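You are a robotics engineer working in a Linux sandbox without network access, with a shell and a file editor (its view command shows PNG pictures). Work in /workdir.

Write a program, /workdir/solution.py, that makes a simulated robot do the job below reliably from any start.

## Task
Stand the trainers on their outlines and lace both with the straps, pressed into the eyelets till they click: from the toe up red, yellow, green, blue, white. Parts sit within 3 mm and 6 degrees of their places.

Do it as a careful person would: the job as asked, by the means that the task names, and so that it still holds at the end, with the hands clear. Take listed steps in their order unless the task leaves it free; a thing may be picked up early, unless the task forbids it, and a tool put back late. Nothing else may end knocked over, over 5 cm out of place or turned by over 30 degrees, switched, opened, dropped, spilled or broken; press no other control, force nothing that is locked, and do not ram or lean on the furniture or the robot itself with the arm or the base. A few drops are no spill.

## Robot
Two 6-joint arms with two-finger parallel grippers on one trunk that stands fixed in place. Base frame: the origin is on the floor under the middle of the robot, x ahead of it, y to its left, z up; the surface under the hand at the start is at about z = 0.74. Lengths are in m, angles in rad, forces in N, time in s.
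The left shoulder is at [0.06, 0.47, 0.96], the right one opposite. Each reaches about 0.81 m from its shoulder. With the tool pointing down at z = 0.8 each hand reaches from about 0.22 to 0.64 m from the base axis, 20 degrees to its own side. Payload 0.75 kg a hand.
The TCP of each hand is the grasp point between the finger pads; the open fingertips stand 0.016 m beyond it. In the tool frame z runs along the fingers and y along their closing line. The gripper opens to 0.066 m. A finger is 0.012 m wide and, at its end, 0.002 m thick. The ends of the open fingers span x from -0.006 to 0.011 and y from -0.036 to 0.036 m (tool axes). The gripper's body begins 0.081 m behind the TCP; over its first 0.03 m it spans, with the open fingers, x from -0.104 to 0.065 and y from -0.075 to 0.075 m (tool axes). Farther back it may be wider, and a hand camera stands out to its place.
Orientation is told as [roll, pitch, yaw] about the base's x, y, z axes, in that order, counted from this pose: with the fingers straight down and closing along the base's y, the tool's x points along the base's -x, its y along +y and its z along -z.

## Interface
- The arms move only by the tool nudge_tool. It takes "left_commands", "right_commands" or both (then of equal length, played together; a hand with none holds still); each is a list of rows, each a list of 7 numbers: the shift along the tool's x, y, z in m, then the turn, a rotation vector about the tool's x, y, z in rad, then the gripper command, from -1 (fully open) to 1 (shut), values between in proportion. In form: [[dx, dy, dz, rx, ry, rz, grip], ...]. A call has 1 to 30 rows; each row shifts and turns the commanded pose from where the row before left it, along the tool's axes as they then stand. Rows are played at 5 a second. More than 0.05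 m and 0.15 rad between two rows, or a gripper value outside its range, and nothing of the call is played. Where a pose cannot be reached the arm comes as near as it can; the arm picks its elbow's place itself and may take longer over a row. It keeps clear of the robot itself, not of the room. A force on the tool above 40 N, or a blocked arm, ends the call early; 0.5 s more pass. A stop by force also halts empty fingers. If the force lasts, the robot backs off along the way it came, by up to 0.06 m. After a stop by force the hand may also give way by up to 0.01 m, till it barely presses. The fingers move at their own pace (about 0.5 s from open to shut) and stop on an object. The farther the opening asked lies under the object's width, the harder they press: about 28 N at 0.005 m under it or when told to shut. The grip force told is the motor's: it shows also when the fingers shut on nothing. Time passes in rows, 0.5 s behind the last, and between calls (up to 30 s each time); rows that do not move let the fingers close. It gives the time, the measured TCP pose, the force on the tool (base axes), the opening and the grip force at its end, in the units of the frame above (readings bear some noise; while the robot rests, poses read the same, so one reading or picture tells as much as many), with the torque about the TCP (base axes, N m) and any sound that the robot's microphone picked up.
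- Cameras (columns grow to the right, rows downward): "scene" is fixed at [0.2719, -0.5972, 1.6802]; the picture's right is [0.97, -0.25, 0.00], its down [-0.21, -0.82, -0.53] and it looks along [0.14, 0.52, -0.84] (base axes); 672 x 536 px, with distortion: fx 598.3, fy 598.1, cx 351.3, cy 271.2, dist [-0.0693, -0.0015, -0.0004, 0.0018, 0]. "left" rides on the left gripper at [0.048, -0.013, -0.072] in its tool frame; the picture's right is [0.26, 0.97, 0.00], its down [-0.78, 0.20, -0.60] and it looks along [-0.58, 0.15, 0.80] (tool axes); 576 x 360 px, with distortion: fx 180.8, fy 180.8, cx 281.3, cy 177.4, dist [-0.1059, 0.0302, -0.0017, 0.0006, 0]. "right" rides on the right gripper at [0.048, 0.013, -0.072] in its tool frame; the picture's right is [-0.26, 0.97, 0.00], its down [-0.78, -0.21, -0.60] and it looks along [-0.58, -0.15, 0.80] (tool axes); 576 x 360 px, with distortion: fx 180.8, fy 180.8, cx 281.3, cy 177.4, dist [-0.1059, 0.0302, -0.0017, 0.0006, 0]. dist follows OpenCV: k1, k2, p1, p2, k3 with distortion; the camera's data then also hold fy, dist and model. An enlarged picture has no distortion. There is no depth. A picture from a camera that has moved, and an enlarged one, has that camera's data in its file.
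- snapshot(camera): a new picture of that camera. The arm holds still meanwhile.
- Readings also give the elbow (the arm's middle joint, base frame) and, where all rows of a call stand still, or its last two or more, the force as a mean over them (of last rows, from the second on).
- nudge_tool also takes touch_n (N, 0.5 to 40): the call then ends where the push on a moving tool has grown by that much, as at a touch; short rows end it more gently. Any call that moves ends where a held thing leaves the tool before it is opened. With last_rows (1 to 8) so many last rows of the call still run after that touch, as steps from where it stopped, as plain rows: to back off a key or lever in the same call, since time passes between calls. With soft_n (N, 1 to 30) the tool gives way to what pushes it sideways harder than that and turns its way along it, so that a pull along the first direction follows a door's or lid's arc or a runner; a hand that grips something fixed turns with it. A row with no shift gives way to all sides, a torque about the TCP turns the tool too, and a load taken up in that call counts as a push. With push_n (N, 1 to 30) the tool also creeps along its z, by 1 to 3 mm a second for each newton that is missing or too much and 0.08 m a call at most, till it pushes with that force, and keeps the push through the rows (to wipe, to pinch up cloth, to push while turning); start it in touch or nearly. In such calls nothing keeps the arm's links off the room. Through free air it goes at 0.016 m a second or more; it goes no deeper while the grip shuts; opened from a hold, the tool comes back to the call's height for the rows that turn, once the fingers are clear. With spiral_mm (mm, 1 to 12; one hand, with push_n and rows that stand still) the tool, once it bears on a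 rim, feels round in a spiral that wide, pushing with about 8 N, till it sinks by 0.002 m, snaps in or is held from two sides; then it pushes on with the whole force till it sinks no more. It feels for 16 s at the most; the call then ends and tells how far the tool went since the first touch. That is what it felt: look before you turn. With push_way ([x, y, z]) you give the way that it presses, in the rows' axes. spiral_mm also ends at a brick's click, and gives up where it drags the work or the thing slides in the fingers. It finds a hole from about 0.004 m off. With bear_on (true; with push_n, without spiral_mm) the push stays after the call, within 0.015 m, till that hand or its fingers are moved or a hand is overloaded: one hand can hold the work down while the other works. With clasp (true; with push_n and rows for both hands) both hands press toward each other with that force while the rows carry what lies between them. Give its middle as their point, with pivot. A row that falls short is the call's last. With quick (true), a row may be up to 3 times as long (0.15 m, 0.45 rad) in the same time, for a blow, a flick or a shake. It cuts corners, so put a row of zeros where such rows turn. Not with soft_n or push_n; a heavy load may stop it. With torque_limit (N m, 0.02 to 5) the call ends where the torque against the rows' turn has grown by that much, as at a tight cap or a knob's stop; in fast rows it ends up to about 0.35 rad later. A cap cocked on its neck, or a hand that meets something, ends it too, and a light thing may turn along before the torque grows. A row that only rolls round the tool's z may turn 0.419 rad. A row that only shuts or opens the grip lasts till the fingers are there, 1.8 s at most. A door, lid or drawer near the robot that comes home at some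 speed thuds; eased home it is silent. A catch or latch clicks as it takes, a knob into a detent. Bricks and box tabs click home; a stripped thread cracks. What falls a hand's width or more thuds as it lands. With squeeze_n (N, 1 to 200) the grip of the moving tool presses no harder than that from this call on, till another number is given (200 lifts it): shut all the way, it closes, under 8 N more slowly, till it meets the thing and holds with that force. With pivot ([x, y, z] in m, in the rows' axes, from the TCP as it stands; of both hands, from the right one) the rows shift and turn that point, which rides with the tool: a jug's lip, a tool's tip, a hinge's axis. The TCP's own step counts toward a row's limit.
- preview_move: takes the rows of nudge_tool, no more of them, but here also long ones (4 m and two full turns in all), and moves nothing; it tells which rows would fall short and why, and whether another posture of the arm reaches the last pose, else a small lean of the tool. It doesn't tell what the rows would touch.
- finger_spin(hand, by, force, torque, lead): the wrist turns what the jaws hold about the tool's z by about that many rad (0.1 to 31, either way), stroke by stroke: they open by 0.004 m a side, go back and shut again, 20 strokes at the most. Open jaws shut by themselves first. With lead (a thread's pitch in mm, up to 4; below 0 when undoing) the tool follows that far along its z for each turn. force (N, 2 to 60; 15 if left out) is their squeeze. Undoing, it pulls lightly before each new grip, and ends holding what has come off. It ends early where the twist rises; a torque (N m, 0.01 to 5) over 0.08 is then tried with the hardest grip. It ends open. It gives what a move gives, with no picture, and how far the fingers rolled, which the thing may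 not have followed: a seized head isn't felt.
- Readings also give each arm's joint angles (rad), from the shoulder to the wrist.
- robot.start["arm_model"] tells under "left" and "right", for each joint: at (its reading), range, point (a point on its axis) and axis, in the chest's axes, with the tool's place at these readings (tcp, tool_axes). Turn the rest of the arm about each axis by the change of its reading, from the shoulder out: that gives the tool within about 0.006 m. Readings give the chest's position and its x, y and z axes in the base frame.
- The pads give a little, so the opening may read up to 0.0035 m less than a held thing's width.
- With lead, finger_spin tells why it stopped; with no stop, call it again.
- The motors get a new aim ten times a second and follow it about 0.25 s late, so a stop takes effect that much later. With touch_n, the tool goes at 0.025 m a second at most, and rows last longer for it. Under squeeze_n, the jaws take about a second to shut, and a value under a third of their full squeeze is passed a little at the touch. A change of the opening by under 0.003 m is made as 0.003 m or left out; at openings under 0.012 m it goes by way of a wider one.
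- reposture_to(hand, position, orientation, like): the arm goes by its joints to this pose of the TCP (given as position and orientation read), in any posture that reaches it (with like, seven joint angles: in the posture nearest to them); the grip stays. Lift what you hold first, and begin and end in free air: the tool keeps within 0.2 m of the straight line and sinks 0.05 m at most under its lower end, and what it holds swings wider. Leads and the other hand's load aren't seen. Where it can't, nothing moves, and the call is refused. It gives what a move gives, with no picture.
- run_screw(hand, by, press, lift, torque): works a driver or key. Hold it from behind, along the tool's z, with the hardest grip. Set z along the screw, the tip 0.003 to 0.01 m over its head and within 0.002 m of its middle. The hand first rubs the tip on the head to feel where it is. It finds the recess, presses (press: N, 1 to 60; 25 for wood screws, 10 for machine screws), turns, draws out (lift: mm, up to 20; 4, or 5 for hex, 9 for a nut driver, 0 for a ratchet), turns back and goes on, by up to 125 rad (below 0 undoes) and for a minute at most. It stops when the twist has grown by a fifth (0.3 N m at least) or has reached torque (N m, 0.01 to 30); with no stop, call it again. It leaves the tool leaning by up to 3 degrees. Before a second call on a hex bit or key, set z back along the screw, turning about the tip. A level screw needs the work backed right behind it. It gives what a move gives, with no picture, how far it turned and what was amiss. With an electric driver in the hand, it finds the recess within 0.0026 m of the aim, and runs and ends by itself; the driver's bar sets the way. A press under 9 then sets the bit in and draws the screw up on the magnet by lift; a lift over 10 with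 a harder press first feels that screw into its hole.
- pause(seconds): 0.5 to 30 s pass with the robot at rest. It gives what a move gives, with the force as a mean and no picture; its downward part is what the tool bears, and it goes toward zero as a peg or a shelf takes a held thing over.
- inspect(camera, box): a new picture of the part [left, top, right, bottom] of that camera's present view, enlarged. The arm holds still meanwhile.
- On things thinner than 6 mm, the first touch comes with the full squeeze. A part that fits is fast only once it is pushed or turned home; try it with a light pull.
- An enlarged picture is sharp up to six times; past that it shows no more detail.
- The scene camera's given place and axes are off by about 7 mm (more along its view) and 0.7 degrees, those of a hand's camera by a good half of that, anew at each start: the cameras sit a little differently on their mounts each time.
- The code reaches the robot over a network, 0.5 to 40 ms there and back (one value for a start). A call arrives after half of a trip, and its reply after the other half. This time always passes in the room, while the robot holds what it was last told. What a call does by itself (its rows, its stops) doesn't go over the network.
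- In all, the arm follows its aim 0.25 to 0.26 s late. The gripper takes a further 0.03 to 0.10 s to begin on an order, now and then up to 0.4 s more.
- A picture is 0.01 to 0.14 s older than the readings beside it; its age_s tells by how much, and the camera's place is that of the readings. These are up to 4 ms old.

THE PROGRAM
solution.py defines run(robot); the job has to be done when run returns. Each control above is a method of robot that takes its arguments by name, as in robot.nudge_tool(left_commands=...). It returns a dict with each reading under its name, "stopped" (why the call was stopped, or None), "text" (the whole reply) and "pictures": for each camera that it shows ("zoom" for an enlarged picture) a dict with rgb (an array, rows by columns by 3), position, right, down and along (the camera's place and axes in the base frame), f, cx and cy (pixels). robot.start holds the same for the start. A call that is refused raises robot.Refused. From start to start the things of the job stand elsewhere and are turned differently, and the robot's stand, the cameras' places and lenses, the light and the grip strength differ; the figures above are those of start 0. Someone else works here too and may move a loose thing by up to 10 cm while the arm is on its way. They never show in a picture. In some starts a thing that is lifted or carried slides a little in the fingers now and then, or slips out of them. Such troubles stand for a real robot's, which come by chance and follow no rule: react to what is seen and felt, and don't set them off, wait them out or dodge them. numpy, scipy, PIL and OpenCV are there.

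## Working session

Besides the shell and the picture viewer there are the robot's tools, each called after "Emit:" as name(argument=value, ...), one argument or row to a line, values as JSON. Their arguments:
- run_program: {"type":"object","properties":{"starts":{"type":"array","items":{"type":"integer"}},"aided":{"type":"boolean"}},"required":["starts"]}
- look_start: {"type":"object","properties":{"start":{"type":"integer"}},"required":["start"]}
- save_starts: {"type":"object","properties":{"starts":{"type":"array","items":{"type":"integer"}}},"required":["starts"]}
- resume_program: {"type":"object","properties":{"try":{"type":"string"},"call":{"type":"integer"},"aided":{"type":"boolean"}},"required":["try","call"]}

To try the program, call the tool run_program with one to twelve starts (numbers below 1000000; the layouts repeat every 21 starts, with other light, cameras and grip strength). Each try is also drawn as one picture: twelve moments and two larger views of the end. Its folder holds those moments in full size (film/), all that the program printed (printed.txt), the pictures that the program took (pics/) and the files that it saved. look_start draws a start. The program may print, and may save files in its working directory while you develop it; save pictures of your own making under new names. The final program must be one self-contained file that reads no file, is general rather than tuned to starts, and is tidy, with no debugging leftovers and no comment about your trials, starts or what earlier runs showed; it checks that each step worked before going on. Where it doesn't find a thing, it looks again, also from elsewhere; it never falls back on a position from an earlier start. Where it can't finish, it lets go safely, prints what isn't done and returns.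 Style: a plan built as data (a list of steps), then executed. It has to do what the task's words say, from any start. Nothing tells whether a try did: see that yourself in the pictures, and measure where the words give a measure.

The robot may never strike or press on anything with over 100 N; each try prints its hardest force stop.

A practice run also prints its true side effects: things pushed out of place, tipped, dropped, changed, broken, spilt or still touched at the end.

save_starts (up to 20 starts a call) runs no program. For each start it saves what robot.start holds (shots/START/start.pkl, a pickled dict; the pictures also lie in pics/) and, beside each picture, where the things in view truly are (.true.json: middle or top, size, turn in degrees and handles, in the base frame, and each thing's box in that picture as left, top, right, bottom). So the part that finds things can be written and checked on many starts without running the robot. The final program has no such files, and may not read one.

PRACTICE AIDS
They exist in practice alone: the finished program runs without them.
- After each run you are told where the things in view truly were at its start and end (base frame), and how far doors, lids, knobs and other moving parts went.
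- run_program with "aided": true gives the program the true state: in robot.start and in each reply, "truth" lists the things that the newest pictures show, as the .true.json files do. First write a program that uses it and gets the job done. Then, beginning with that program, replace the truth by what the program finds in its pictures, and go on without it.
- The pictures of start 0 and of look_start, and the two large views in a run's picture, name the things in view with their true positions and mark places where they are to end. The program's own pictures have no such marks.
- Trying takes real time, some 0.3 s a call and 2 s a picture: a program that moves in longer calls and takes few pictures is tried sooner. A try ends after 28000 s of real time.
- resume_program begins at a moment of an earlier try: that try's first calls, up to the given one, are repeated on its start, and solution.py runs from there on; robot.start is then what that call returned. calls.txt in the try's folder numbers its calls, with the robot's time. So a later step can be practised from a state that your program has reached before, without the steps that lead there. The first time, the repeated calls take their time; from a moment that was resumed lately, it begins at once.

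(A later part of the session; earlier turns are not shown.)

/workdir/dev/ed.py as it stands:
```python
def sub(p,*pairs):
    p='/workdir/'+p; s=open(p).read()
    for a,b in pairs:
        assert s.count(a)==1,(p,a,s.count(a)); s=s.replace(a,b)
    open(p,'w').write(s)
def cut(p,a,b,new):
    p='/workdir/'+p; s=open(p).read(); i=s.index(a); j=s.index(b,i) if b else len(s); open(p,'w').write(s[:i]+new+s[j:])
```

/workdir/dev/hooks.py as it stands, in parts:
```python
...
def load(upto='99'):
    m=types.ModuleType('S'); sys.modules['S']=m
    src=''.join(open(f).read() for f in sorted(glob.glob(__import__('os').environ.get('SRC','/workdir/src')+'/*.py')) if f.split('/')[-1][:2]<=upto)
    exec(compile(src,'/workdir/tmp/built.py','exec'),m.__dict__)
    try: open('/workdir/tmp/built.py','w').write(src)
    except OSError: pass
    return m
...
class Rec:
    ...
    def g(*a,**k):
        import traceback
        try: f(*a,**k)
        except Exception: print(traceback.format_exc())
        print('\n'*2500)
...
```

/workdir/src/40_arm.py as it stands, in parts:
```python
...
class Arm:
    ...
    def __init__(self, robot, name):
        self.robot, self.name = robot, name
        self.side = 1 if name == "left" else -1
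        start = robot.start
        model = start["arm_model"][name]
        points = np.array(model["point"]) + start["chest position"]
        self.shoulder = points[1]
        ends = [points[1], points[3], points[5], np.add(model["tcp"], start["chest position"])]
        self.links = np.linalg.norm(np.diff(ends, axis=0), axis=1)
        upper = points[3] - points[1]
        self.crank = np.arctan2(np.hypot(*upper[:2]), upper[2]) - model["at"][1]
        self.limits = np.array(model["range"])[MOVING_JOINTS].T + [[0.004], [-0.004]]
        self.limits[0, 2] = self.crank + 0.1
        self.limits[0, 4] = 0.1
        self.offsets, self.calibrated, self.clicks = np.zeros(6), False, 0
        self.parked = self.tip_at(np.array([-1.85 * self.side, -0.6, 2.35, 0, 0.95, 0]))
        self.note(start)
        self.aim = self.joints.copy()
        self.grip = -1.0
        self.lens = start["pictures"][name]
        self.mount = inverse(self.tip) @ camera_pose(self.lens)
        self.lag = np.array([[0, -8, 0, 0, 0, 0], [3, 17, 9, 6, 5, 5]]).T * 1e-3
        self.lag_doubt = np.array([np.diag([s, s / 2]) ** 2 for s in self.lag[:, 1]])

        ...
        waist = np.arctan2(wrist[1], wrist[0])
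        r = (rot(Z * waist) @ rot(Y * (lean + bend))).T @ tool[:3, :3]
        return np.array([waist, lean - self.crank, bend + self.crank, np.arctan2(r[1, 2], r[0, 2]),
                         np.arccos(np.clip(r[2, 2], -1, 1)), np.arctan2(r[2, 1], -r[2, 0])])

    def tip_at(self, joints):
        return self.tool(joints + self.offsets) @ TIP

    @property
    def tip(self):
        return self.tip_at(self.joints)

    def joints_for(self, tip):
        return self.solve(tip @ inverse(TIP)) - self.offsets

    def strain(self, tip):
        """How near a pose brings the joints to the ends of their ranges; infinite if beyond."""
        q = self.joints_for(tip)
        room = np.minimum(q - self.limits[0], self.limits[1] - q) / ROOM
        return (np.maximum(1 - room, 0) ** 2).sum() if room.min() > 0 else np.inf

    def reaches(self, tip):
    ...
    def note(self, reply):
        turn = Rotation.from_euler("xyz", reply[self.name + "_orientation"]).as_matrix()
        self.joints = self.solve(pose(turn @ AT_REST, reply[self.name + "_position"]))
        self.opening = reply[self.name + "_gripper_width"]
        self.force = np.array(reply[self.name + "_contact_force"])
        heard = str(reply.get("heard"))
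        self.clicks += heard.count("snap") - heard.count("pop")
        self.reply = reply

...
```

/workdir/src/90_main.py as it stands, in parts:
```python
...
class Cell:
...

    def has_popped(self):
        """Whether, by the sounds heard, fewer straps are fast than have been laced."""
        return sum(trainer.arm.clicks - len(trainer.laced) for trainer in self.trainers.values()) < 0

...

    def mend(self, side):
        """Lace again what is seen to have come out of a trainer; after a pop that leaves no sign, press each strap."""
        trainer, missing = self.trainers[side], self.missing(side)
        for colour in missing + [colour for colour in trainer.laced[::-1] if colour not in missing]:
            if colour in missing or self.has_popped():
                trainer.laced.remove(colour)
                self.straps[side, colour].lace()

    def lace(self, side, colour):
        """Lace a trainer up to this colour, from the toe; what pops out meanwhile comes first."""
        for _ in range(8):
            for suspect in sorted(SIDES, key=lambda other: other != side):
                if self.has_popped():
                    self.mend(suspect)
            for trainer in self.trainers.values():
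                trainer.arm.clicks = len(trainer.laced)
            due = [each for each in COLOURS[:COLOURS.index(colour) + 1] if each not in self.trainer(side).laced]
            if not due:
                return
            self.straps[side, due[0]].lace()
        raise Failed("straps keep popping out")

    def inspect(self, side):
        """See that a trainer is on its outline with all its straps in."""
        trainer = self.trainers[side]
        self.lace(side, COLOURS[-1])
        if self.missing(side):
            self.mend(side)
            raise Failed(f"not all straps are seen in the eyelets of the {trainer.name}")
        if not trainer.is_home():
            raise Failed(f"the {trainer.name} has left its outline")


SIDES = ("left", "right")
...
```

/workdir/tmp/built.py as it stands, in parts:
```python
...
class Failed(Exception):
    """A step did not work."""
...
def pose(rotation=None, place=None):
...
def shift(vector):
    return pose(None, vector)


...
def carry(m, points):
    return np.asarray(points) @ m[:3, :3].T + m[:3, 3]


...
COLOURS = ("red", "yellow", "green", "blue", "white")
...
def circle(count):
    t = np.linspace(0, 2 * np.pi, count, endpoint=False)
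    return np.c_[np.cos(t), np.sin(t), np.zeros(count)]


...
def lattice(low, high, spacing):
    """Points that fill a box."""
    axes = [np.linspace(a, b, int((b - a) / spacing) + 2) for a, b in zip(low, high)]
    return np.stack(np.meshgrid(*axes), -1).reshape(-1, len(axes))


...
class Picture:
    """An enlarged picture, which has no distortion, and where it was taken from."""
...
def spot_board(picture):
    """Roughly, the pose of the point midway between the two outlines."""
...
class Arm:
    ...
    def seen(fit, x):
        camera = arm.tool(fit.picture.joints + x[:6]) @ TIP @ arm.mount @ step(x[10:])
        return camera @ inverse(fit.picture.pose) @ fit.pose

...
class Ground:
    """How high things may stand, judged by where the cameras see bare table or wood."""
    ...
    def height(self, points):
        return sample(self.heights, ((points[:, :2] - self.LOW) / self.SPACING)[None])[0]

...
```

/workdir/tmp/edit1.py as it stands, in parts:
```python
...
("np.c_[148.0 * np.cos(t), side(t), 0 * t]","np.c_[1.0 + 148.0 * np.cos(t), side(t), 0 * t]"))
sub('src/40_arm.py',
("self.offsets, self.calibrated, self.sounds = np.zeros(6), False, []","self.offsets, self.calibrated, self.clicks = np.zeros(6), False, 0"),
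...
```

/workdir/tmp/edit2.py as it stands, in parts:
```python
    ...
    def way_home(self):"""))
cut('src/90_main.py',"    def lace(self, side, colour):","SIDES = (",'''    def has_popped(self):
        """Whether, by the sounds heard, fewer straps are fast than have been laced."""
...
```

```bash
cd /workdir; grep -av '^$' runs/082_start1010/printed.txt | grep -a -A14 "note right pop" | cut -c1-200; sed -n 1,22p dev/tracer.py | cut -c1-220; awk '$2>207 && $2<218' runs/082_start1010/calls.txt | awk '{printf "%s:%s:%s ", $1,$2, substr($4,1,4)} END {print ""}'
```

```text
169s note right pop  F [-0.5 -1.6 -0.5]
170s thread True [ 0.1 19.6 10.9] [-2.3  0.4 -1.2] F[12.2 14.7 -9.2]
174s is_seated red False [-0.1  0.  -2.5] [ 2.5 -2.5  1. ] sup 0.04/8
174s missing left ['red'] clicks [0, 0]
175s is_seated red False [ 0.1  0.4 -8.5] [-27.1  -1.9   0.8] sup 0.04/8
177s confirm True sup 0.64/101 [ 0.512 -0.102  0.834] yaw-90 up[-1.    0.    0.02]
   grasp L-ends slant54 lean0 flip1 askew0 trouble 0.00 kerb -76.3 jams 0
183s track True sup 0.70/182 [  1.3   2.5 -47.1] [-0.3  0.9 -0.2]
184s track True sup 0.73/191 [ -0.7   1.2 -23.2] [-0.3  0.1 -0.1]
185s track True sup 0.73/190 [ -0.9   0.9 -12.9] [-0.4  0.4 -0.1]
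187s pinch True w14.9
190s ease 30 -> 33.4
190s check_hold True w14.9 sup 0.89/258 [-0.   0.7 -0.7] [-0.2 -0.   0.4]
190s lift True w14.9
198s measure [ 0.3 13.5 23.9] [-0.  -0.2  1.3] shoe [-0.7 -1.  -1.8] [ 0.2 -0.2 -0.2] hold True w14.9 sup 0.95/224 [-0.2  0.8 -0.7] [-0.2 -0.2  1.3]
--
210s note right pop  F [ 0.6 -1.2 -2.2]
211s thread True [ 2.7 20.7 18.2] [-2.5 -0.7 -0.3] F[12.  13.7 -7.8]
211s mend MEND left done ['red']
216s missing right [] clicks [0, 0]
216s mend MEND right done []
== checkpoint 8 call 230 t 217.0 lace left red
216s scene_hints red strap of the right trainer [[(0.66), (0.31)]]
223s confirm True sup 0.90/147 [0.678 0.32  0.742] yaw-158 up[-0.38  0.92  0.  ]
   grasp S-hgt slant90 lean-15 flip1 askew15 trouble 0.30 kerb -50.0 jams 0
226s track True sup 0.94/188 [  0.8  -1.9 -46.3] [ 0.5  0.  -0.2]
227s track True sup 0.96/194 [  2.2  -0.4 -23.3] [-0.  0. -0.]
228s track True sup 0.95/195 [  0.3  -1.4 -12.1] [-0.1 -0.1 -0.1]
230s pinch True w10.0
232s ease 30 -> 24.5
232s check_hold True w10.0 sup 0.97/134 [-0.7  0.5  0.1] [ 0.4 -0.4  0.6]
"""wrap the program's functions to log and draw what they do"""
from hooks import *
def instrument(S,save=True):
    T=[0.0]
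    def wrap(owner,name,after):
        f=getattr(owner,name)
        def g(*a,**k):
            try: r=f(*a,**k)
            except S.Failed as e: print(f'{T[0]:.0f}s',name,'FAILED',e); raise
            try: m=after(r,*a,**k)
            except Exception as e: m='(tracer: %r)'%e
            if m: print(f'{T[0]:.0f}s',name,m,flush=True)
            return r
        setattr(owner,name,g)
    def note(r,a,reply):
        T[0]=reply['t']
        if reply.get('stopped') or reply.get('heard'): return f"{a.name} {reply.get('heard','')} {(reply['stopped'] or '')[:90]} F {a.force}"
    wrap(S.Arm,'note',note)
    LOG=[]
    def fol(r,a,path,*x,**k):
        LOG.append((a.name,np.array(path),a.aim.copy(),a.joints.copy(),a.lag.copy(),x,k,a.opening)); 
        if save and len(LOG)%10==0: pickle.dump(LOG,open('moves.pkl','wb'))
224:207.7:nudg 225:207.7:insp 226:208.5:nudg 227:209.5:nudg 228:211.0:nudg 229:215.9:nudg 230:217.0:paus 231:217.1:prev 
```

```bash
cd /workdir; python3 - <<'E'
import sys; sys.path.insert(0,'dev')
from ed import *
sub('src/40_arm.py',
("self.offsets, self.calibrated, self.clicks = np.zeros(6), False, 0","self.offsets, self.calibrated, self.clicks, self.pops = np.zeros(6), False, 0, 0"),
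('''        self.clicks += heard.count("snap") - heard.count("pop")
''','''        self.pops += heard.count("pop")
        self.clicks += heard.count("snap") - heard.count("pop")
'''))
cut('src/90_main.py','    def mend(self, side):','    def inspect(self, side):','''    def mend(self, side):
        """Lace again what is seen to have come out of a trainer; after a pop that leaves no sign, press each strap."""
        trainer, missing, pops = self.trainers[side], self.missing(side), self.pops
        for colour in missing + [colour for colour in trainer.laced[::-1] if colour not in missing]:
            if self.pops == pops and (colour in missing or self.has_popped()):
                trainer.laced.remove(colour)
                self.straps[side, colour].lace()

    def recover(self, side):
        """Mend the trainers, this one first, till that is done without a further pop."""
        for _ in range(8):
            pops = self.pops
            for suspect in sorted(SIDES, key=lambda other: other != side):
                if self.pops == pops and self.has_popped():
                    self.mend(suspect)
            if self.pops == pops:
                for trainer in self.trainers.values():
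                    trainer.arm.clicks = len(trainer.laced)
                return
        raise Failed("straps keep popping out")

    def lace(self, side, colour):
        """Lace a trainer up to this colour, from the toe; what pops out meanwhile comes first."""
        for _ in range(8):
            self.recover(side)
            due = [each for each in COLOURS[:COLOURS.index(colour) + 1] if each not in self.trainer(side).laced]
            if not due:
                return
            self.straps[side, due[0]].lace()
        raise Failed("straps keep popping out")

''')
sub('src/90_main.py',('''    def has_popped(self):
''','''    @property
    def pops(self):
        return sum(arm.pops for arm in self.arms.values())

    def has_popped(self):
'''))
E
sed -n '/def has_popped/,/^SIDES/p' src/90_main.py | tail -32 | head -24; cat > tmp/gbench.py <<'E'
import sys,glob,pickle,os; sys.path.insert(0,'/workdir/dev')
from hooks import *
S=load(); seen=set(); cache='/workdir/tmp/boards.pkl'; B=pickle.load(open(cache,'rb')) if os.path.exists(cache) else {}
def pic(f):
    d=pickle.load(open(f,'rb')); p=S.Picture(d,d['pose']); p.hidden=d['hidden']; return p
rows=[]
for r in sorted(glob.glob('/workdir/runs/0[6-9]*'),reverse=True):
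    fs=sorted(glob.glob(r+'/scene*.pkl')); n=r.split('start')[1]
    if len(fs)<2 or n in seen or not fs[0].endswith('001.pkl'): continue
    seen.add(n)
    if n not in B: B[n]=S.spot_board(pic(fs[0]))
    b=B[n]; p=pic(fs[1]); g=S.Ground(p,b); sh=[]
    for side in (-1,1):
        o=b@S.shift([0,side*0.068,0]); ok=[]
        for x,y in S.lattice([-0.28,0.03],[-0.02,0.24],0.036):
            pl=S.carry(o,[x,side*y,0])*[1,1,0]; ok.append(30*g.height(pl+np.vstack([S.circle(12)*q for q in (.015,.03,.045)])).mean()<0.5)
        sh.append(sum(ok))
    rows.append((min(sh),n,sh,p.pose[:3,3].round(1).tolist()))
pickle.dump(B,open(cache,'wb')); rows.sort()
print(len(rows),'median',np.median([r[2] for r in rows],0)); [print(r[1:]) for r in rows[:12]]
E
time python3 tmp/gbench.py
```

```text
            pops = self.pops
            for suspect in sorted(SIDES, key=lambda other: other != side):
                if self.pops == pops and self.has_popped():
                    self.mend(suspect)
            if self.pops == pops:
                for trainer in self.trainers.values():
                    trainer.arm.clicks = len(trainer.laced)
                return
        raise Failed("straps keep popping out")

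    def lace(self, side, colour):
        """Lace a trainer up to this colour, from the toe; what pops out meanwhile comes first."""
        for _ in range(8):
            self.recover(side)
            due = [each for each in COLOURS[:COLOURS.index(colour) + 1] if each not in self.trainer(side).laced]
            if not due:
                return
            self.straps[side, due[0]].lace()
        raise Failed("straps keep popping out")

    def inspect(self, side):
        """See that a trainer is on its outline with all its straps in."""
        trainer = self.trainers[side]
        self.lace(side, COLOURS[-1])
53 median [46. 45.]
('143', [np.int64(0), np.int64(12)], [-0.3, -1.7, 2.1])
('97', [np.int64(7), np.int64(0)], [0.1, -0.8, 1.4])
('1010', [np.int64(12), np.int64(1)], [-0.4, -1.0, 2.0])
('51', [np.int64(39), np.int64(6)], [-0.1, -0.7, 1.8])
('98', [np.int64(8), np.int64(38)], [-0.5, -1.0, 2.0])
('32', [np.int64(40), np.int64(12)], [-0.4, -1.8, 2.0])
('150', [np.int64(15), np.int64(42)], [-0.3, -0.7, 1.7])
('101', [np.int64(18), np.int64(46)], [-0.4, -1.0, 2.1])
('58', [np.int64(27), np.int64(46)], [-0.3, -0.8, 2.2])
('63', [np.int64(29), np.int64(47)], [-0.3, -0.9, 2.2])
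('152', [np.int64(33), np.int64(46)], [0.1, -0.4, 1.6])
('134', [np.int64(48), np.int64(38)], [0.3, -0.9, 1.4])
real	0m15.710s
user	0m14.918s
sys	0m0.875s
```

```bash
cd /workdir; ls; ls src; wc -l src/*; cat tmp/gbench.py; grep -n "class Ground" -A 110 src/*.py | head -170
```

```text
dev
pics
runs
shots
solution.py
src
start0
tmp
10_geometry.py
20_shapes.py
30_vision.py
40_arm.py
50_calibration.py
60_spotting.py
70_trainer.py
75_grasps.py
80_strap.py
90_main.py
   106 src/10_geometry.py
   177 src/20_shapes.py
   276 src/30_vision.py
   370 src/40_arm.py
    46 src/50_calibration.py
   193 src/60_spotting.py
   201 src/70_trainer.py
    91 src/75_grasps.py
   519 src/80_strap.py
   161 src/90_main.py
  2140 total
import sys,glob,pickle,os; sys.path.insert(0,'/workdir/dev')
from hooks import *
S=load(); seen=set(); cache='/workdir/tmp/boards.pkl'; B=pickle.load(open(cache,'rb')) if os.path.exists(cache) else {}
def pic(f):
    d=pickle.load(open(f,'rb')); p=S.Picture(d,d['pose']); p.hidden=d['hidden']; return p
rows=[]
for r in sorted(glob.glob('/workdir/runs/0[6-9]*'),reverse=True):
    fs=sorted(glob.glob(r+'/scene*.pkl')); n=r.split('start')[1]
    if len(fs)<2 or n in seen or not fs[0].endswith('001.pkl'): continue
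    seen.add(n)
    if n not in B: B[n]=S.spot_board(pic(fs[0]))
    b=B[n]; p=pic(fs[1]); g=S.Ground(p,b); sh=[]
    for side in (-1,1):
        o=b@S.shift([0,side*0.068,0]); ok=[]
        for x,y in S.lattice([-0.28,0.03],[-0.02,0.24],0.036):
            pl=S.carry(o,[x,side*y,0])*[1,1,0]; ok.append(30*g.height(pl+np.vstack([S.circle(12)*q for q in (.015,.03,.045)])).mean()<0.5)
        sh.append(sum(ok))
    rows.append((min(sh),n,sh,p.pose[:3,3].round(1).tolist()))
pickle.dump(B,open(cache,'wb')); rows.sort()
print(len(rows),'median',np.median([r[2] for r in rows],0)); [print(r[1:]) for r in rows[:12]]
src/60_spotting.py:147:class Ground:
src/60_spotting.py-148-    """How high things may stand, judged by where the cameras see bare table or wood."""
src/60_spotting.py-149-
src/60_spotting.py-150-    LOW, HIGH, SPACING = np.array([0.0, -0.7]), np.array([1.0, 0.8]), 5 * MM
src/60_spotting.py-151-
src/60_spotting.py-152-    def __init__(self, picture, board):
src/60_spotting.py-153-        x, y = np.meshgrid(*(np.arange(a, b, self.SPACING) for a, b in zip(self.LOW, self.HIGH)))
src/60_spotting.py-154-        self.cells, self.heights = np.dstack([x, y, np.full_like(x, TABLE)]), np.full(x.shape, 0.15, np.float32)
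src/60_spotting.py-155-        self.picture = picture
src/60_spotting.py-156-        self.bare = self.carve(picture, carry(board, lattice([-0.3, -0.2, -0.012], [-0.2, 0.2, -0.012], 0.01)))
src/60_spotting.py-157-
src/60_spotting.py-158-    def carve(self, picture, probes):
src/60_spotting.py-159-        """Lower the heights by a picture in which these points are mostly bare; returns what is bare in it."""
src/60_spotting.py-160-        r, g, b = cv2.split(np.log(blur(picture.rgb.astype(np.float32), 2) + 10))
src/60_spotting.py-161-        tones = np.dstack([g, r - b, g - (r + b) / 2])
src/60_spotting.py-162-        smooth = picture.hidden == 0
src/60_spotting.py-163-        for layer in (r, g, b):
src/60_spotting.py-164-            smooth &= np.hypot(*np.gradient(layer)) < 0.009
src/60_spotting.py-165-        count, patch = cv2.connectedComponents(
src/60_spotting.py-166-            cv2.morphologyEx(smooth.astype(np.uint8), cv2.MORPH_OPEN, square(5)), connectivity=4)
src/60_spotting.py-167-        area = np.bincount(patch.ravel())
src/60_spotting.py-168-        tone = np.array([np.bincount(patch.ravel(), layer.ravel()) / area for layer in cv2.split(tones)]).T
src/60_spotting.py-169-        uv = picture.project(probes)
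src/60_spotting.py-170-        column, row = uv[picture.shows(uv)].astype(int).T
src/60_spotting.py-171-        votes = np.bincount(patch[row, column], 1 - picture.layer("wood")[row, column], count)
src/60_spotting.py-172-        table_tone = tone[1 + votes[1:].argmax()]
src/60_spotting.py-173-        alike = (area > 1500) & (abs(tone - table_tone - [-0.3, 0, 0]) < [0.42, 0.04, 0.02]).all(1)
src/60_spotting.py-174-        alike[0] = False
src/60_spotting.py-175-        wood = cv2.inRange(tones, table_tone + [-0.7, 0.22, 0.005], table_tone + [0.5, 0.82, 0.115]) // 255
src/60_spotting.py-176-        wood = cv2.morphologyEx(wood, cv2.MORPH_OPEN, square(9))
src/60_spotting.py-177-        table = cv2.dilate(alike[patch].astype(np.uint8), square(7))
src/60_spotting.py-178-        bare = cv2.morphologyEx(table | wood, cv2.MORPH_CLOSE, square(31))
src/60_spotting.py-179-        heights = np.full_like(self.heights, 0.15)
src/60_spotting.py-180-        for height in np.arange(0.142, 0.01, -0.01):
src/60_spotting.py-181-            heights[picture.sees(bare, self.cells + Z * height)] = height
src/60_spotting.py-182-        heights = cv2.morphologyEx(heights, cv2.MORPH_OPEN, square(3))
src/60_spotting.py-183-        heights[picture.sees(wood, self.cells + Z * (RACK - TABLE))] = RACK - TABLE + 0.016
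src/60_spotting.py-184-        heights[picture.sees(table, self.cells)] = 0
src/60_spotting.py-185-        self.heights = np.minimum(self.heights, blur(cv2.dilate(heights, square(3)), 0.8))
src/60_spotting.py-186-        return bare
src/60_spotting.py-187-
src/60_spotting.py-188-    def height(self, points):
src/60_spotting.py-189-        return sample(self.heights, ((points[:, :2] - self.LOW) / self.SPACING)[None])[0]
src/60_spotting.py-190-
src/60_spotting.py-191-    def surrounds(self, point):
src/60_spotting.py-192-        """The share of bare ground in a ring round a point."""
src/60_spotting.py-193-        return self.picture.sees(self.bare, (point + SURROUNDINGS)[None]).mean()
```

```bash
cd /workdir; grep -n "def put_aside" -B2 -A 70 src/*.py | cut -d- -f3- | head -120; grep -n "def look_round" -A 40 src/*.py | cut -d- -f3-
```

```text
                    yield cost + toll + self.trouble(tips[1]), tips, strap

src/80_strap.py:375:    def put_aside(self):
        """Leave the held strap where it can be taken for lacing; whether its pose is still known."""
        arm = self.arm
        _, _, strap = self.cheapest_free(self.places_aside())
        arm.travel(shift(Z * 0.02) @ strap @ self.held)
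        self.laid.append(strap[:3, 3] * [1, 1, 0])
        self.jams, self.tried, self.kerbs, self.lever_way = 0, [], None, None
        if self.check_hold() is None:
            return False
        arm.follow(arm.line(shift(-Z * MM) @ strap @ self.held, 0.005), rest=1, learn=False)
        self.pose = arm.tip @ inverse(self.held)
        self.pose[2, 3] = strap[2, 3]
        arm.release()
        return abs(strap[2, 1]) > 0.98 and abs(strap[2, 0]) < 0.03

    # Lacing it

    def is_fit_to_lace(self):
        """Whether the strap is held squarely, by its block's ends, with the eyelets to come in view."""
        slant = np.arctan2(-self.held[1, 2], -self.held[2, 2])
        return (38 * DEG < slant < 69 * DEG and abs(self.held[0, 1]) > np.cos(10 * DEG) and self.held[1, 3] < 2 * MM
                and self.arm.opening > 0.012 and self.lacing_strain(self.held) < np.inf)

    def measure(self):
        """See the held strap and the eyelets together; its shift and turn from its seat, or None."""
        trainer = self.trainer
        picture = self.check_hold(also=carry(trainer.pose, trainer.eyelets.pairs[self.row:self.row + 3]))
        if picture is None:
            return None
        for guess in [trainer.pose] + [self.trainer_under(self.pose)] * (self.clicks > 0):
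            fit = trainer.fit(picture, guess, spread(4, 0.7))
            self.eyelets_seen = fit.support > 0.55 and fit.count > 20 and between(trainer.place, fit.pose)[2] < 8 * MM
            if self.eyelets_seen:
                trainer.pose, self.eyelets_missing = fit.pose, False
                break
        return between(self.seat, self.pose)

    def lead_to(self, before, above, go=None, **options):
        """Move the held strap to a place before and above its seat, in millimetres, and measure."""
        (go or self.arm.move)(self.seat @ shift(MM * np.array([0, before, above])) @ self.held, **options)
        return self.measure()

    def line_up(self):
        """Bring the pins to just over the eyelets; False if the strap has gone or sits badly."""
        for before, above in ((4, 17), (0, 12), (0, 11), (0, 10.5), (0, 10)):
            off = self.lead_to(before, above, stride=0.004)
            if off is None or not self.is_fit_to_lace():
                return False
            if self.eyelets_seen and np.hypot(*off[:2]) < 1.3 * MM and abs(off[5]) < 1.5 * DEG:
                break
        return not self.eyelets_missing

    @property
    def clicks(self):
        """1 once this strap has clicked in, -1 if another one has popped out instead."""
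        return self.arm.clicks - self.clicks_before

    def press(self, force):
        """Push the threaded strap straight down, firmly and in one go."""
        arm = self.arm
        arm.play([arm.aim + arm.leads_for(-Z * force, arm.joints)] * 2)
        arm.rest()

    def withstands_pull(self, aside):
        """Try the strap with a light pull, up and aside, and ease off again if it stays in."""
        start, clicks = self.arm.tip, self.clicks
        self.arm.ease(Z * 0.008 + aside, 0.004)
        off = self.measure()
        if off is not None and self.eyelets_seen:
            fast = off[2] < (3 if self.clicks > 0 else 0.7) * MM
        else:
src/80_strap.py:108:    def look_round(self):
        """See what stands round a strap on the table or a rack, where the scene camera cannot."""
        ground, to_scene, place = self.cell.ground, self.trainer.to_scene, self.pose[:3, 3]
        if place[2] < RACK + 0.02 and ground.height(carry(to_scene @ self.pose, self.solid.points)).max() > 0.06:
            picture = self.arm.look(place, 0.14)
            picture.pose = to_scene @ picture.pose
            ground.carve(picture, carry(to_scene, place + (0.6 if self.is_on_table() else 1.6) * SURROUNDINGS))

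    def seek_near(self, place, rests):
        """Look down on a place; True if the strap is there or thereabouts."""
        away = place - self.arm.shoulder
        if not self.arm.view(place, 10 * DEG, np.arctan2(away[1], away[0]), 0.2, lead=10 * DEG):
            return False
        for radius in (0.05, 0.14):
            picture = self.arm.look(place, radius)
            for _, guesses in spot_straps(picture, self.colour, place, radius + 0.04, rests)[:4]:
                if self.is_fair_game(guesses[0]) and self.confirm(picture, guesses):
                    return True
        return False

    def find(self):
        """Find the strap, on this arm's half of the table if it is there."""
        if self.is_over_trainer() and self.trainer.view():
            fit = self.look_at_seat()
            if self.is_seated(fit):
                self.pose = self.seat
                return
            if fit.support > 0.5 and self.is_in_eyelets(fit.pose):
                self.pose = fit.pose
                return
        for across in (self.across, 0.18):
            self.across = across
            if any(self.seek_near(*spot) for spot in self.places_to_look()):
                return
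        raise Failed(f"the {self.name} was not found")

    def track(self):
        """Measure the resting strap again from close by; False if it is no longer there."""
        picture = self.arm.look(carry(self.pose, self.solid.points), 0.012)
        block = carry(self.pose, BLOCK)
        moved = picture.project(block) + slide(picture, self.solid, self.colour, self.pose, 0.009)
```

```bash
cd /workdir; cat src/80_strap.py | sed -n 1,392p
```

```text
# ------------------------------------------------------------------ straps

class Strap:
    """One strap on its way from the table into its trainer's eyelets."""

    def __init__(self, trainer, colour):
        self.trainer, self.colour, self.arm, self.cell = trainer, colour, trainer.arm, trainer.cell
        self.name = f"{colour} strap of the {trainer.name}"
        self.solid, self.row = STRAPS[colour], COLOURS.index(colour)
        self.pose = self.held = self.kerbs = self.lever_way = None
        self.across = OUTLINES_APART / 2
        self.jams, self.clicks_before, self.tried, self.laid = 0, 0, [], []
        self.disturbed = self.eyelets_seen = self.eyelets_missing = False

    @property
    def seat(self):
        """The strap's pose once it has clicked in."""
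        return self.trainer.pose @ self.trainer.seats[self.colour]

    @property
    def rests(self):
        return FALLEN if self.disturbed else RESTS

    # Finding it

    def is_fair_game(self, strap):
        """Whether a place is within this arm's share of the table; only what fell can be on the board."""
        x, y, z = between(self.trainer.place, strap)[:3] * [1, self.arm.side, 1]
        on_board = abs(x) < 0.17 and y < 0.06
        return y > -(self.across if z < 0.035 else 0.06) and x < 0.24 and (self.disturbed or not on_board)

    def is_over_trainer(self):
        return self.pose is not None and (abs(between(self.trainer.place, self.pose)[:3] - 0.13 * Z)
                                          < [0.17, 0.07, 0.095]).all()

    def is_at_seat(self, strap, within=6 * MM):
        return gap(self.seat, strap) < within and min(
            angle(self.seat, end) for end in (strap, strap @ HALF_TURN)) < 14 * DEG

    def is_in_eyelets(self, strap):
        """Whether its pins are in the eyelets, where a loose strap leans toward the toe."""
        off = between(self.seat, strap if strap[:3, 0] @ self.seat[:3, 0] > 0 else strap @ HALF_TURN)
        return np.linalg.norm(off[:3]) < 8 * MM and abs(off[3]) < 45 * DEG and np.hypot(*off[4:]) < 14 * DEG

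    def trainer_under(self, strap):
        """The trainer's pose if the strap, at this pose, is fast in it."""
        return shift(strap[:3, 3] - carry(self.seat, SEAT_SLIP)) @ self.trainer.pose

    def look_at_seat(self):
        """Fit the strap in its eyelets; if it stands there, that also tells where the trainer is."""
        picture = self.arm.look(carry(self.seat, self.solid.points), 0.018)
        picture.evens_out_light = False
        moved = slide(picture, self.solid, self.colour, self.seat, 0.007)
        moved = picture.pose[:3, :2] @ moved / picture.pixels_per_metre(self.seat[:3, 3])
        fit = fit_threaded(picture, self.colour, [self.seat, shift(moved) @ self.seat, self.seat @ LEANING])
        if fit.support > 0.6 and self.is_at_seat(fit.pose, 9 * MM):
            self.trainer.pose = self.trainer_under(fit.pose)
        return fit

    def is_seated(self, fit=None):
        fit = fit or self.look_at_seat()
        return fit.support > 0.25 and self.is_at_seat(fit.pose)

    def scene_hints(self, afresh):
        """Where the scene camera suggests such a strap, the likeliest first."""
        scene, hints = self.cell.survey(afresh), []
        near = carry(self.trainer.place_in_scene, [-0.05, self.arm.side * 0.17, TABLE - BOARD])
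        for score, guesses in spot_straps(scene, self.colour, near, 0.45, self.rests):
            strap = inverse(self.trainer.to_scene) @ guesses[0]
            if self.is_fair_game(strap) and len(hints) < 10:
                score += fit_resting(scene, self.colour, guesses[:3]).support
                score += 0.2 * self.cell.ground.surrounds(guesses[0][:3, 3])
                outward = self.arm.side * between(self.trainer.place, strap)[1]
                hints.append((score + 3 * min(outward, 0.04), strap[:3, 3]))
        return [place for _, place in sorted(hints, key=lambda hint: -hint[0])]

    def places_to_look(self):
        """Where it last was, where the scene camera suggests, and then all round; with the ways it may rest there."""
        on_trainer = self.seat[:3, 3], TUMBLED
        if self.is_over_trainer():
            yield on_trainer
        if self.pose is None:
            yield from ((place, self.rests) for place in self.scene_hints(False)[:1])
        else:
            yield np.r_[self.pose[:2, 3], TABLE], self.rests
        yield from ((place, self.rests) for place in self.scene_hints(True)[:3])
        if self.disturbed:
            yield on_trainer
        for x, y in ((0.12, 0.18), (0.08, 0.35), (-0.07, 0.33), (-0.07, 0.17), (-0.24, 0.33),
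                     (-0.24, 0.15), (-0.25, -0.03), (-0.1, 0), (0.1, 0)):
            yield carry(self.trainer.place, [x, self.arm.side * y, TABLE - BOARD]), self.rests

    def confirm(self, picture, guesses):
        """Take a closer look at what may be the strap; True if it is."""
        if self.jams and gap(guesses[0], self.pose) < 0.03:
            guesses = guesses + [turned(self.pose, -X * roll * DEG) for roll in (0, 12, 25)]
        fit = fit_resting(picture, self.colour, guesses, self.disturbed)
        if fit.support < 0.4:
            return False
        picture = self.arm.look(fit.pose[:3, 3], 0.05)
        fit = fit_resting(picture, self.colour, [fit.pose], self.disturbed)
        if fit.support < 0.6 or fit.count < 60 or not has_ends(picture, self.colour, fit.pose):
            return False
        self.pose, self.kerbs = fit.pose, Kerbs(picture, fit.pose[:3, 3])
        self.look_round()
        return True

    def look_round(self):
        """See what stands round a strap on the table or a rack, where the scene camera cannot."""
        ground, to_scene, place = self.cell.ground, self.trainer.to_scene, self.pose[:3, 3]
        if place[2] < RACK + 0.02 and ground.height(carry(to_scene @ self.pose, self.solid.points)).max() > 0.06:
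            picture = self.arm.look(place, 0.14)
            picture.pose = to_scene @ picture.pose
            ground.carve(picture, carry(to_scene, place + (0.6 if self.is_on_table() else 1.6) * SURROUNDINGS))

    def seek_near(self, place, rests):
        """Look down on a place; True if the strap is there or thereabouts."""
        away = place - self.arm.shoulder
        if not self.arm.view(place, 10 * DEG, np.arctan2(away[1], away[0]), 0.2, lead=10 * DEG):
            return False
        for radius in (0.05, 0.14):
            picture = self.arm.look(place, radius)
            for _, guesses in spot_straps(picture, self.colour, place, radius + 0.04, rests)[:4]:
                if self.is_fair_game(guesses[0]) and self.confirm(picture, guesses):
                    return True
        return False

    def find(self):
        """Find the strap, on this arm's half of the table if it is there."""
        if self.is_over_trainer() and self.trainer.view():
            fit = self.look_at_seat()
            if self.is_seated(fit):
                self.pose = self.seat
                return
            if fit.support > 0.5 and self.is_in_eyelets(fit.pose):
                self.pose = fit.pose
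                return
        for across in (self.across, 0.18):
            self.across = across
            if any(self.seek_near(*spot) for spot in self.places_to_look()):
                return
        raise Failed(f"the {self.name} was not found")

    def track(self):
        """Measure the resting strap again from close by; False if it is no longer there."""
        picture = self.arm.look(carry(self.pose, self.solid.points), 0.012)
        block = carry(self.pose, BLOCK)
        moved = picture.project(block) + slide(picture, self.solid, self.colour, self.pose, 0.009)
        guess = shift(picture.on_level([moved], block[2])[0] - block) @ self.pose
        if self.is_in_eyelets(self.pose):
            fit = fit_threaded(picture, self.colour, [guess])
        else:
            fit = fit_resting(picture, self.colour, [guess], self.disturbed)
        if fit.support < 0.5:
            return False
        self.pose = fit.pose
        return True

    # Taking it

    def trouble(self, tip):
        """How badly the hand would sit at a pose: near the arm's limits, or deep in what may stand there."""
        if tip[2, 2] > -np.cos(57 * DEG):
            return np.inf
        strain = self.arm.strain(tip) + self.arm.strain(tip @ shift(-Z * 0.045))
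        if strain == np.inf:
            return strain
        points = carry(self.trainer.to_scene @ tip, REACHING)
        room = points[:, 2] - TABLE - self.cell.ground.height(points)
        return 0.15 * strain + 10 * np.maximum(0.008 - room, 0).sum()

    def lacing_strain(self, held):
        return sum(self.arm.strain(shift(Z * height) @ self.seat @ held) for height in (0, 0.03))

    def lacing_grasps(self):
        """The grasps that can set this strap into its eyelets, each with its cost."""
        costs = {grasp: grasp.cost + 0.3 * self.lacing_strain(grasp.held) for grasp in GRASPS[self.colour]
                 if grasp.laces}
        return {grasp: cost for grasp, cost in costs.items() if cost < np.inf}

    def cheapest_free(self, options):
        """Of options (cost, tips, ...), the cheapest at whose tips the arm keeps clear of the robot itself."""
        def is_free(tip):
            if len(blocked) > 40 or any(gap(tip, other) < 0.02 and angle(tip, other) < 0.25 for other in blocked):
                return False
            if self.arm.is_free(tip @ shift(-Z * 0.045), shift(-Z * 0.003) @ tip):
                return True
            blocked.append(tip)
            return False

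        blocked = []
        for option in sorted((option for option in options if option[0] < np.inf), key=lambda option: option[0]):
            if all(map(is_free, option[1])):
                return option
        raise Failed(f"the {self.name} is out of reach")

    def rolls(self, strap, held):
        """Poses of the tip that roll a jammed strap a little farther over, as far as the hand can go."""
        most = min(16 * DEG, 55 * DEG + np.arcsin(strap[2, 1]))
        tips = (turned(strap, -X * roll) @ held for roll in np.linspace(0, most, 9)[1:])
        return list(takewhile(lambda tip: self.trouble(tip) < np.inf, tips))

    def lever_cost(self, strap, grasp):
        """How ill a fork or poke suits: it should roll the strap over the rack, always the same way, within reach."""
        if grasp in POKES:
            return -4.45 if strap[2, 1] < -0.2 else np.inf
        cost = -0.1 * len(self.rolls(strap, grasp.tip))
        if self.lever_way is not None:
            return cost - 2 - 2 * (self.lever_way @ strap[:3, 1] > 0)
        ahead = carry(strap, lattice([-0.03, 0.008, 0], [0.03, 0.03, 0], 0.004))
        return (cost - 2 - 3 * (self.kerbs.inside(ahead) > 0).mean()
                + min(self.trouble(turned(strap, -X * 40 * DEG) @ grasp.tip), 1))

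    def choose_grasp(self):
        """The best grasp; the strap's pose is turned end for end if that suits it."""
        def option(strap, grasp, cost):
            tip = strap @ grasp.tip
            cost += self.trouble(tip)
            if cost < np.inf:
                if self.kerbs and strap[2, 3] < TABLE + 0.011:
                    intrusion = self.kerbs.intrusion(carry(tip, FINGER_ENDS[grasp.width]))
                    cost += np.interp(intrusion / MM, [-2.5, 1.5, 14], [0, 0.8, 25])
                cost += (0.5 + 0.2 * cost) * sum(gap(tip, other) < 0.01 and angle(tip, other) < 25 * DEG
                                                 for other in self.tried)
                if grasp in FORKS + POKES:
                    cost += self.lever_cost(strap, grasp) - 0.5 * (self.jams - 1)
            return cost, [tip], strap, grasp

        costs = self.lacing_grasps()
        if not self.is_at_seat(self.pose):
            narrowest = 0.012 if self.is_in_eyelets(self.pose) else 0
            costs |= {grasp: grasp.cost for grasp in GRASPS[self.colour] if not grasp.laces and grasp.width > narrowest}
        if self.jams and self.is_on_rack() and self.pose[2, 2] > 0.72:
            costs |= {grasp: grasp.cost for grasp in FORKS + POKES}
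        ends = [self.seat] if self.is_at_seat(self.pose) else [self.pose, self.pose @ HALF_TURN]
        _, _, self.pose, grasp = self.cheapest_free(option(strap, *entry) for strap in ends for entry in costs.items())
        return grasp

    def close_in(self, grasp, opening):
        """Bring the fingers to the strap, looking as they go; False if that did not work."""
        arm = self.arm
        arm.set_opening(opening)
        for back, go in ((0.045, arm.travel), (0.024, arm.move), (0.013, arm.move), (0.009, arm.move)):
            target = self.pose @ grasp.tip @ shift(-Z * back)
            if not arm.reaches(target):
                return False
            go(target)
            if not self.track():
                return False
            miss = np.hypot(*between(self.pose @ grasp.tip, arm.tip)[:2])
            if back < 0.02 and miss < 1.6 * MM:
                break
        if miss > 4 * MM:
            return False
        target = shift(-Z * MM) @ self.pose @ grasp.tip @ shift(Z * 0.5 * MM)
        arm.follow(arm.line(target, 0.004), rest=1, learn=False)
        return True

    def pinch(self, grasp):
        """Shut the fingers on the strap; False if that did not work."""
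        arm = self.arm
        if not self.close_in(grasp, grasp.width + PLAY):
            return False
        arm.work_fingers(0)
        self.held = grasp.held
        return arm.holds() and grasp.width - 3 * MM < arm.opening < max(grasp.width + 1.5 * MM, 8.5 * MM)

    def check_hold(self, doubt=spread([0.5, 1, 1], [4, 1.5, 1.5]), also=()):
        """See how the strap sits in the fingers; the picture, or None if it has gone."""
        arm = self.arm
        self.pose = arm.tip @ inverse(self.held)
        if not arm.holds():
            return None
        picture = arm.look(np.vstack([carry(self.pose, self.solid.points), *also]), 0.008)
        picture.evens_out_light = False
        fit = fit_held(picture, self.colour, self.pose, doubt)
        if fit.support > 0.4:
            self.pose = fit.pose
            self.held = inverse(self.pose) @ arm.tip
        picture.hide(self.solid, self.pose)
        return picture

    def is_on_table(self):
        return self.pose[2, 3] < RACK - 0.006

    def is_on_rack(self):
        return -0.006 < self.pose[2, 3] - RACK < 0.012

    def lift(self):
        """Pull gently upward for as long as the strap comes along; False if it is jammed or has gone."""
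        arm = self.arm
        if self.is_over_trainer():
            arm.ease(0.01 * unit(self.pose[:3, 2] * [1, 1, 0] + 0.5 * Z), 0.004)
        for _ in range(5):
            rise = arm.ease(Z * min(0.03 + 0.003 * self.jams, 0.045), 0.008)
            if rise < 0.004 or not arm.holds():
                break
            if rise > 0.02:
                return self.check_hold(spread([1, 2, 2], [8, 3, 3])) is not None
        self.jams += self.is_on_rack()
        return False

    def lever(self):
        """Roll the hand, with the block between the fingers, and push it sideways."""
        arm, self.lever_way = self.arm, self.pose[:3, 1]
        tips = self.rolls(self.pose, inverse(self.pose) @ arm.tip) or [arm.tip]
        arm.follow([arm.joints_for(tip) for tip in tips], rest=1, learn=False)
        arm.shove(unit(self.pose[:3, :3] @ [0, 1, -0.15]))

    def poke(self, grasp):
        """Push a strap that already leans farther over, with the shut fingers."""
        arm = self.arm
        if self.close_in(grasp, 0):
            arm.shove(unit(self.pose[:3, 1] + arm.tip[:3, 2]))
            arm.ease(-0.02 * arm.tip[:3, 2], 0.008)

    def drag(self, grasp):
        """Draw a strap that is hard to get at over the table, toward open ground."""
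        def clutter(way):
            passed = [carry(self.trainer.to_scene @ shift(way * part) @ self.pose, self.solid.points)
                      for part in (0.3, 0.6, 1)]
            return (self.cell.ground.height(np.vstack(passed)).mean()
                    + 0.002 * self.trouble(shift(way) @ self.pose @ grasp.tip))

        start = self.arm.tip
        self.arm.ease(min(0.035 * circle(16), key=clutter), 0.006)
        self.pose = shift((self.arm.tip - start)[:3, 3] * [1, 1, 0]) @ self.pose

    def take(self):
        """Pinch the strap and, unless it stands in its eyelets, lift it; False if that did not work."""
        grasp = self.choose_grasp()
        tip, jams = self.pose @ grasp.tip, self.jams
        if grasp in POKES:
            self.poke(grasp)
        pinched = grasp not in POKES and self.pinch(grasp)
        if len(self.tried) > 2 and self.is_on_table() and self.arm.grip == 1:
            self.drag(grasp)
        if pinched:
            self.disturbed = True
            if grasp in FORKS and self.jams > 1:
                self.lever()
            if self.is_at_seat(self.pose) or self.lift():
                return True
        if self.jams == jams:
            self.tried.append(tip)
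        return False

    def ways_to_lay(self, place, yaw):
        """Poses in which the held strap can be left, each with a toll: on its side, or about to keel over."""
        turns = [(toll, flat(*place, yaw) @ pose(rot(X * roll * DEG)) @ end)
                 for roll, toll in ((90, 0), (55, 0.3), (125, 0.3), (30, 0.4)) for end in (np.eye(4), HALF_TURN)]
        anyhow = frame(-Z, heading(yaw), place) @ inverse(self.held)
        for toll, strap in turns + [(2.0, anyhow)]:
            lowest = min(carry(strap, self.solid.points)[:, 2].min(), (strap @ self.held)[2, 3])
            yield toll, shift(Z * (TABLE - lowest)) @ strap

    def places_aside(self):
        """Ways to leave the held strap on bare table, where it can be taken for lacing even if it rolls a little."""
        grasps = self.lacing_grasps()
        for x, y in lattice([-0.28, 0.03], [-0.02, 0.24], 0.036):
            place = carry(self.trainer.place, [x, self.arm.side * y, 0]) * [1, 1, 0]
            around = carry(self.trainer.to_scene, place + np.vstack([circle(12) * r for r in (0.015, 0.03, 0.045)]))
            clutter = 30 * self.cell.ground.height(around).mean()
            used = sum(np.linalg.norm(place - other) < 0.05 for other in self.laid)
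            for yaw in np.arange(0, 360, 20) * DEG if clutter < 0.5 else ():
                lying = flat(*place, yaw) @ LYING
                cost, again = min(((cost + self.trouble(end @ grasp.tip), end @ grasp.tip)
                                   for grasp, cost in grasps.items() for end in (lying, lying @ HALF_TURN)),
                                  key=lambda entry: entry[0])
                cost += clutter + 0.1 * np.hypot(x + 0.1, y - 0.13) + 0.2 * used
                for toll, strap in self.ways_to_lay(place, yaw) if cost < np.inf else ():
                    tips = [shift(-0.015 * unit(place)) @ again, strap @ self.held]
                    yield cost + toll + self.trouble(tips[1]), tips, strap

    def put_aside(self):
        """Leave the held strap where it can be taken for lacing; whether its pose is still known."""
        arm = self.arm
        _, _, strap = self.cheapest_free(self.places_aside())
        arm.travel(shift(Z * 0.02) @ strap @ self.held)
        self.laid.append(strap[:3, 3] * [1, 1, 0])
        self.jams, self.tried, self.kerbs, self.lever_way = 0, [], None, None
        if self.check_hold() is None:
            return False
        arm.follow(arm.line(shift(-Z * MM) @ strap @ self.held, 0.005), rest=1, learn=False)
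        self.pose = arm.tip @ inverse(self.held)
        self.pose[2, 3] = strap[2, 3]
        arm.release()
        return abs(strap[2, 1]) > 0.98 and abs(strap[2, 0]) < 0.03

    # Lacing it

    def is_fit_to_lace(self):
```

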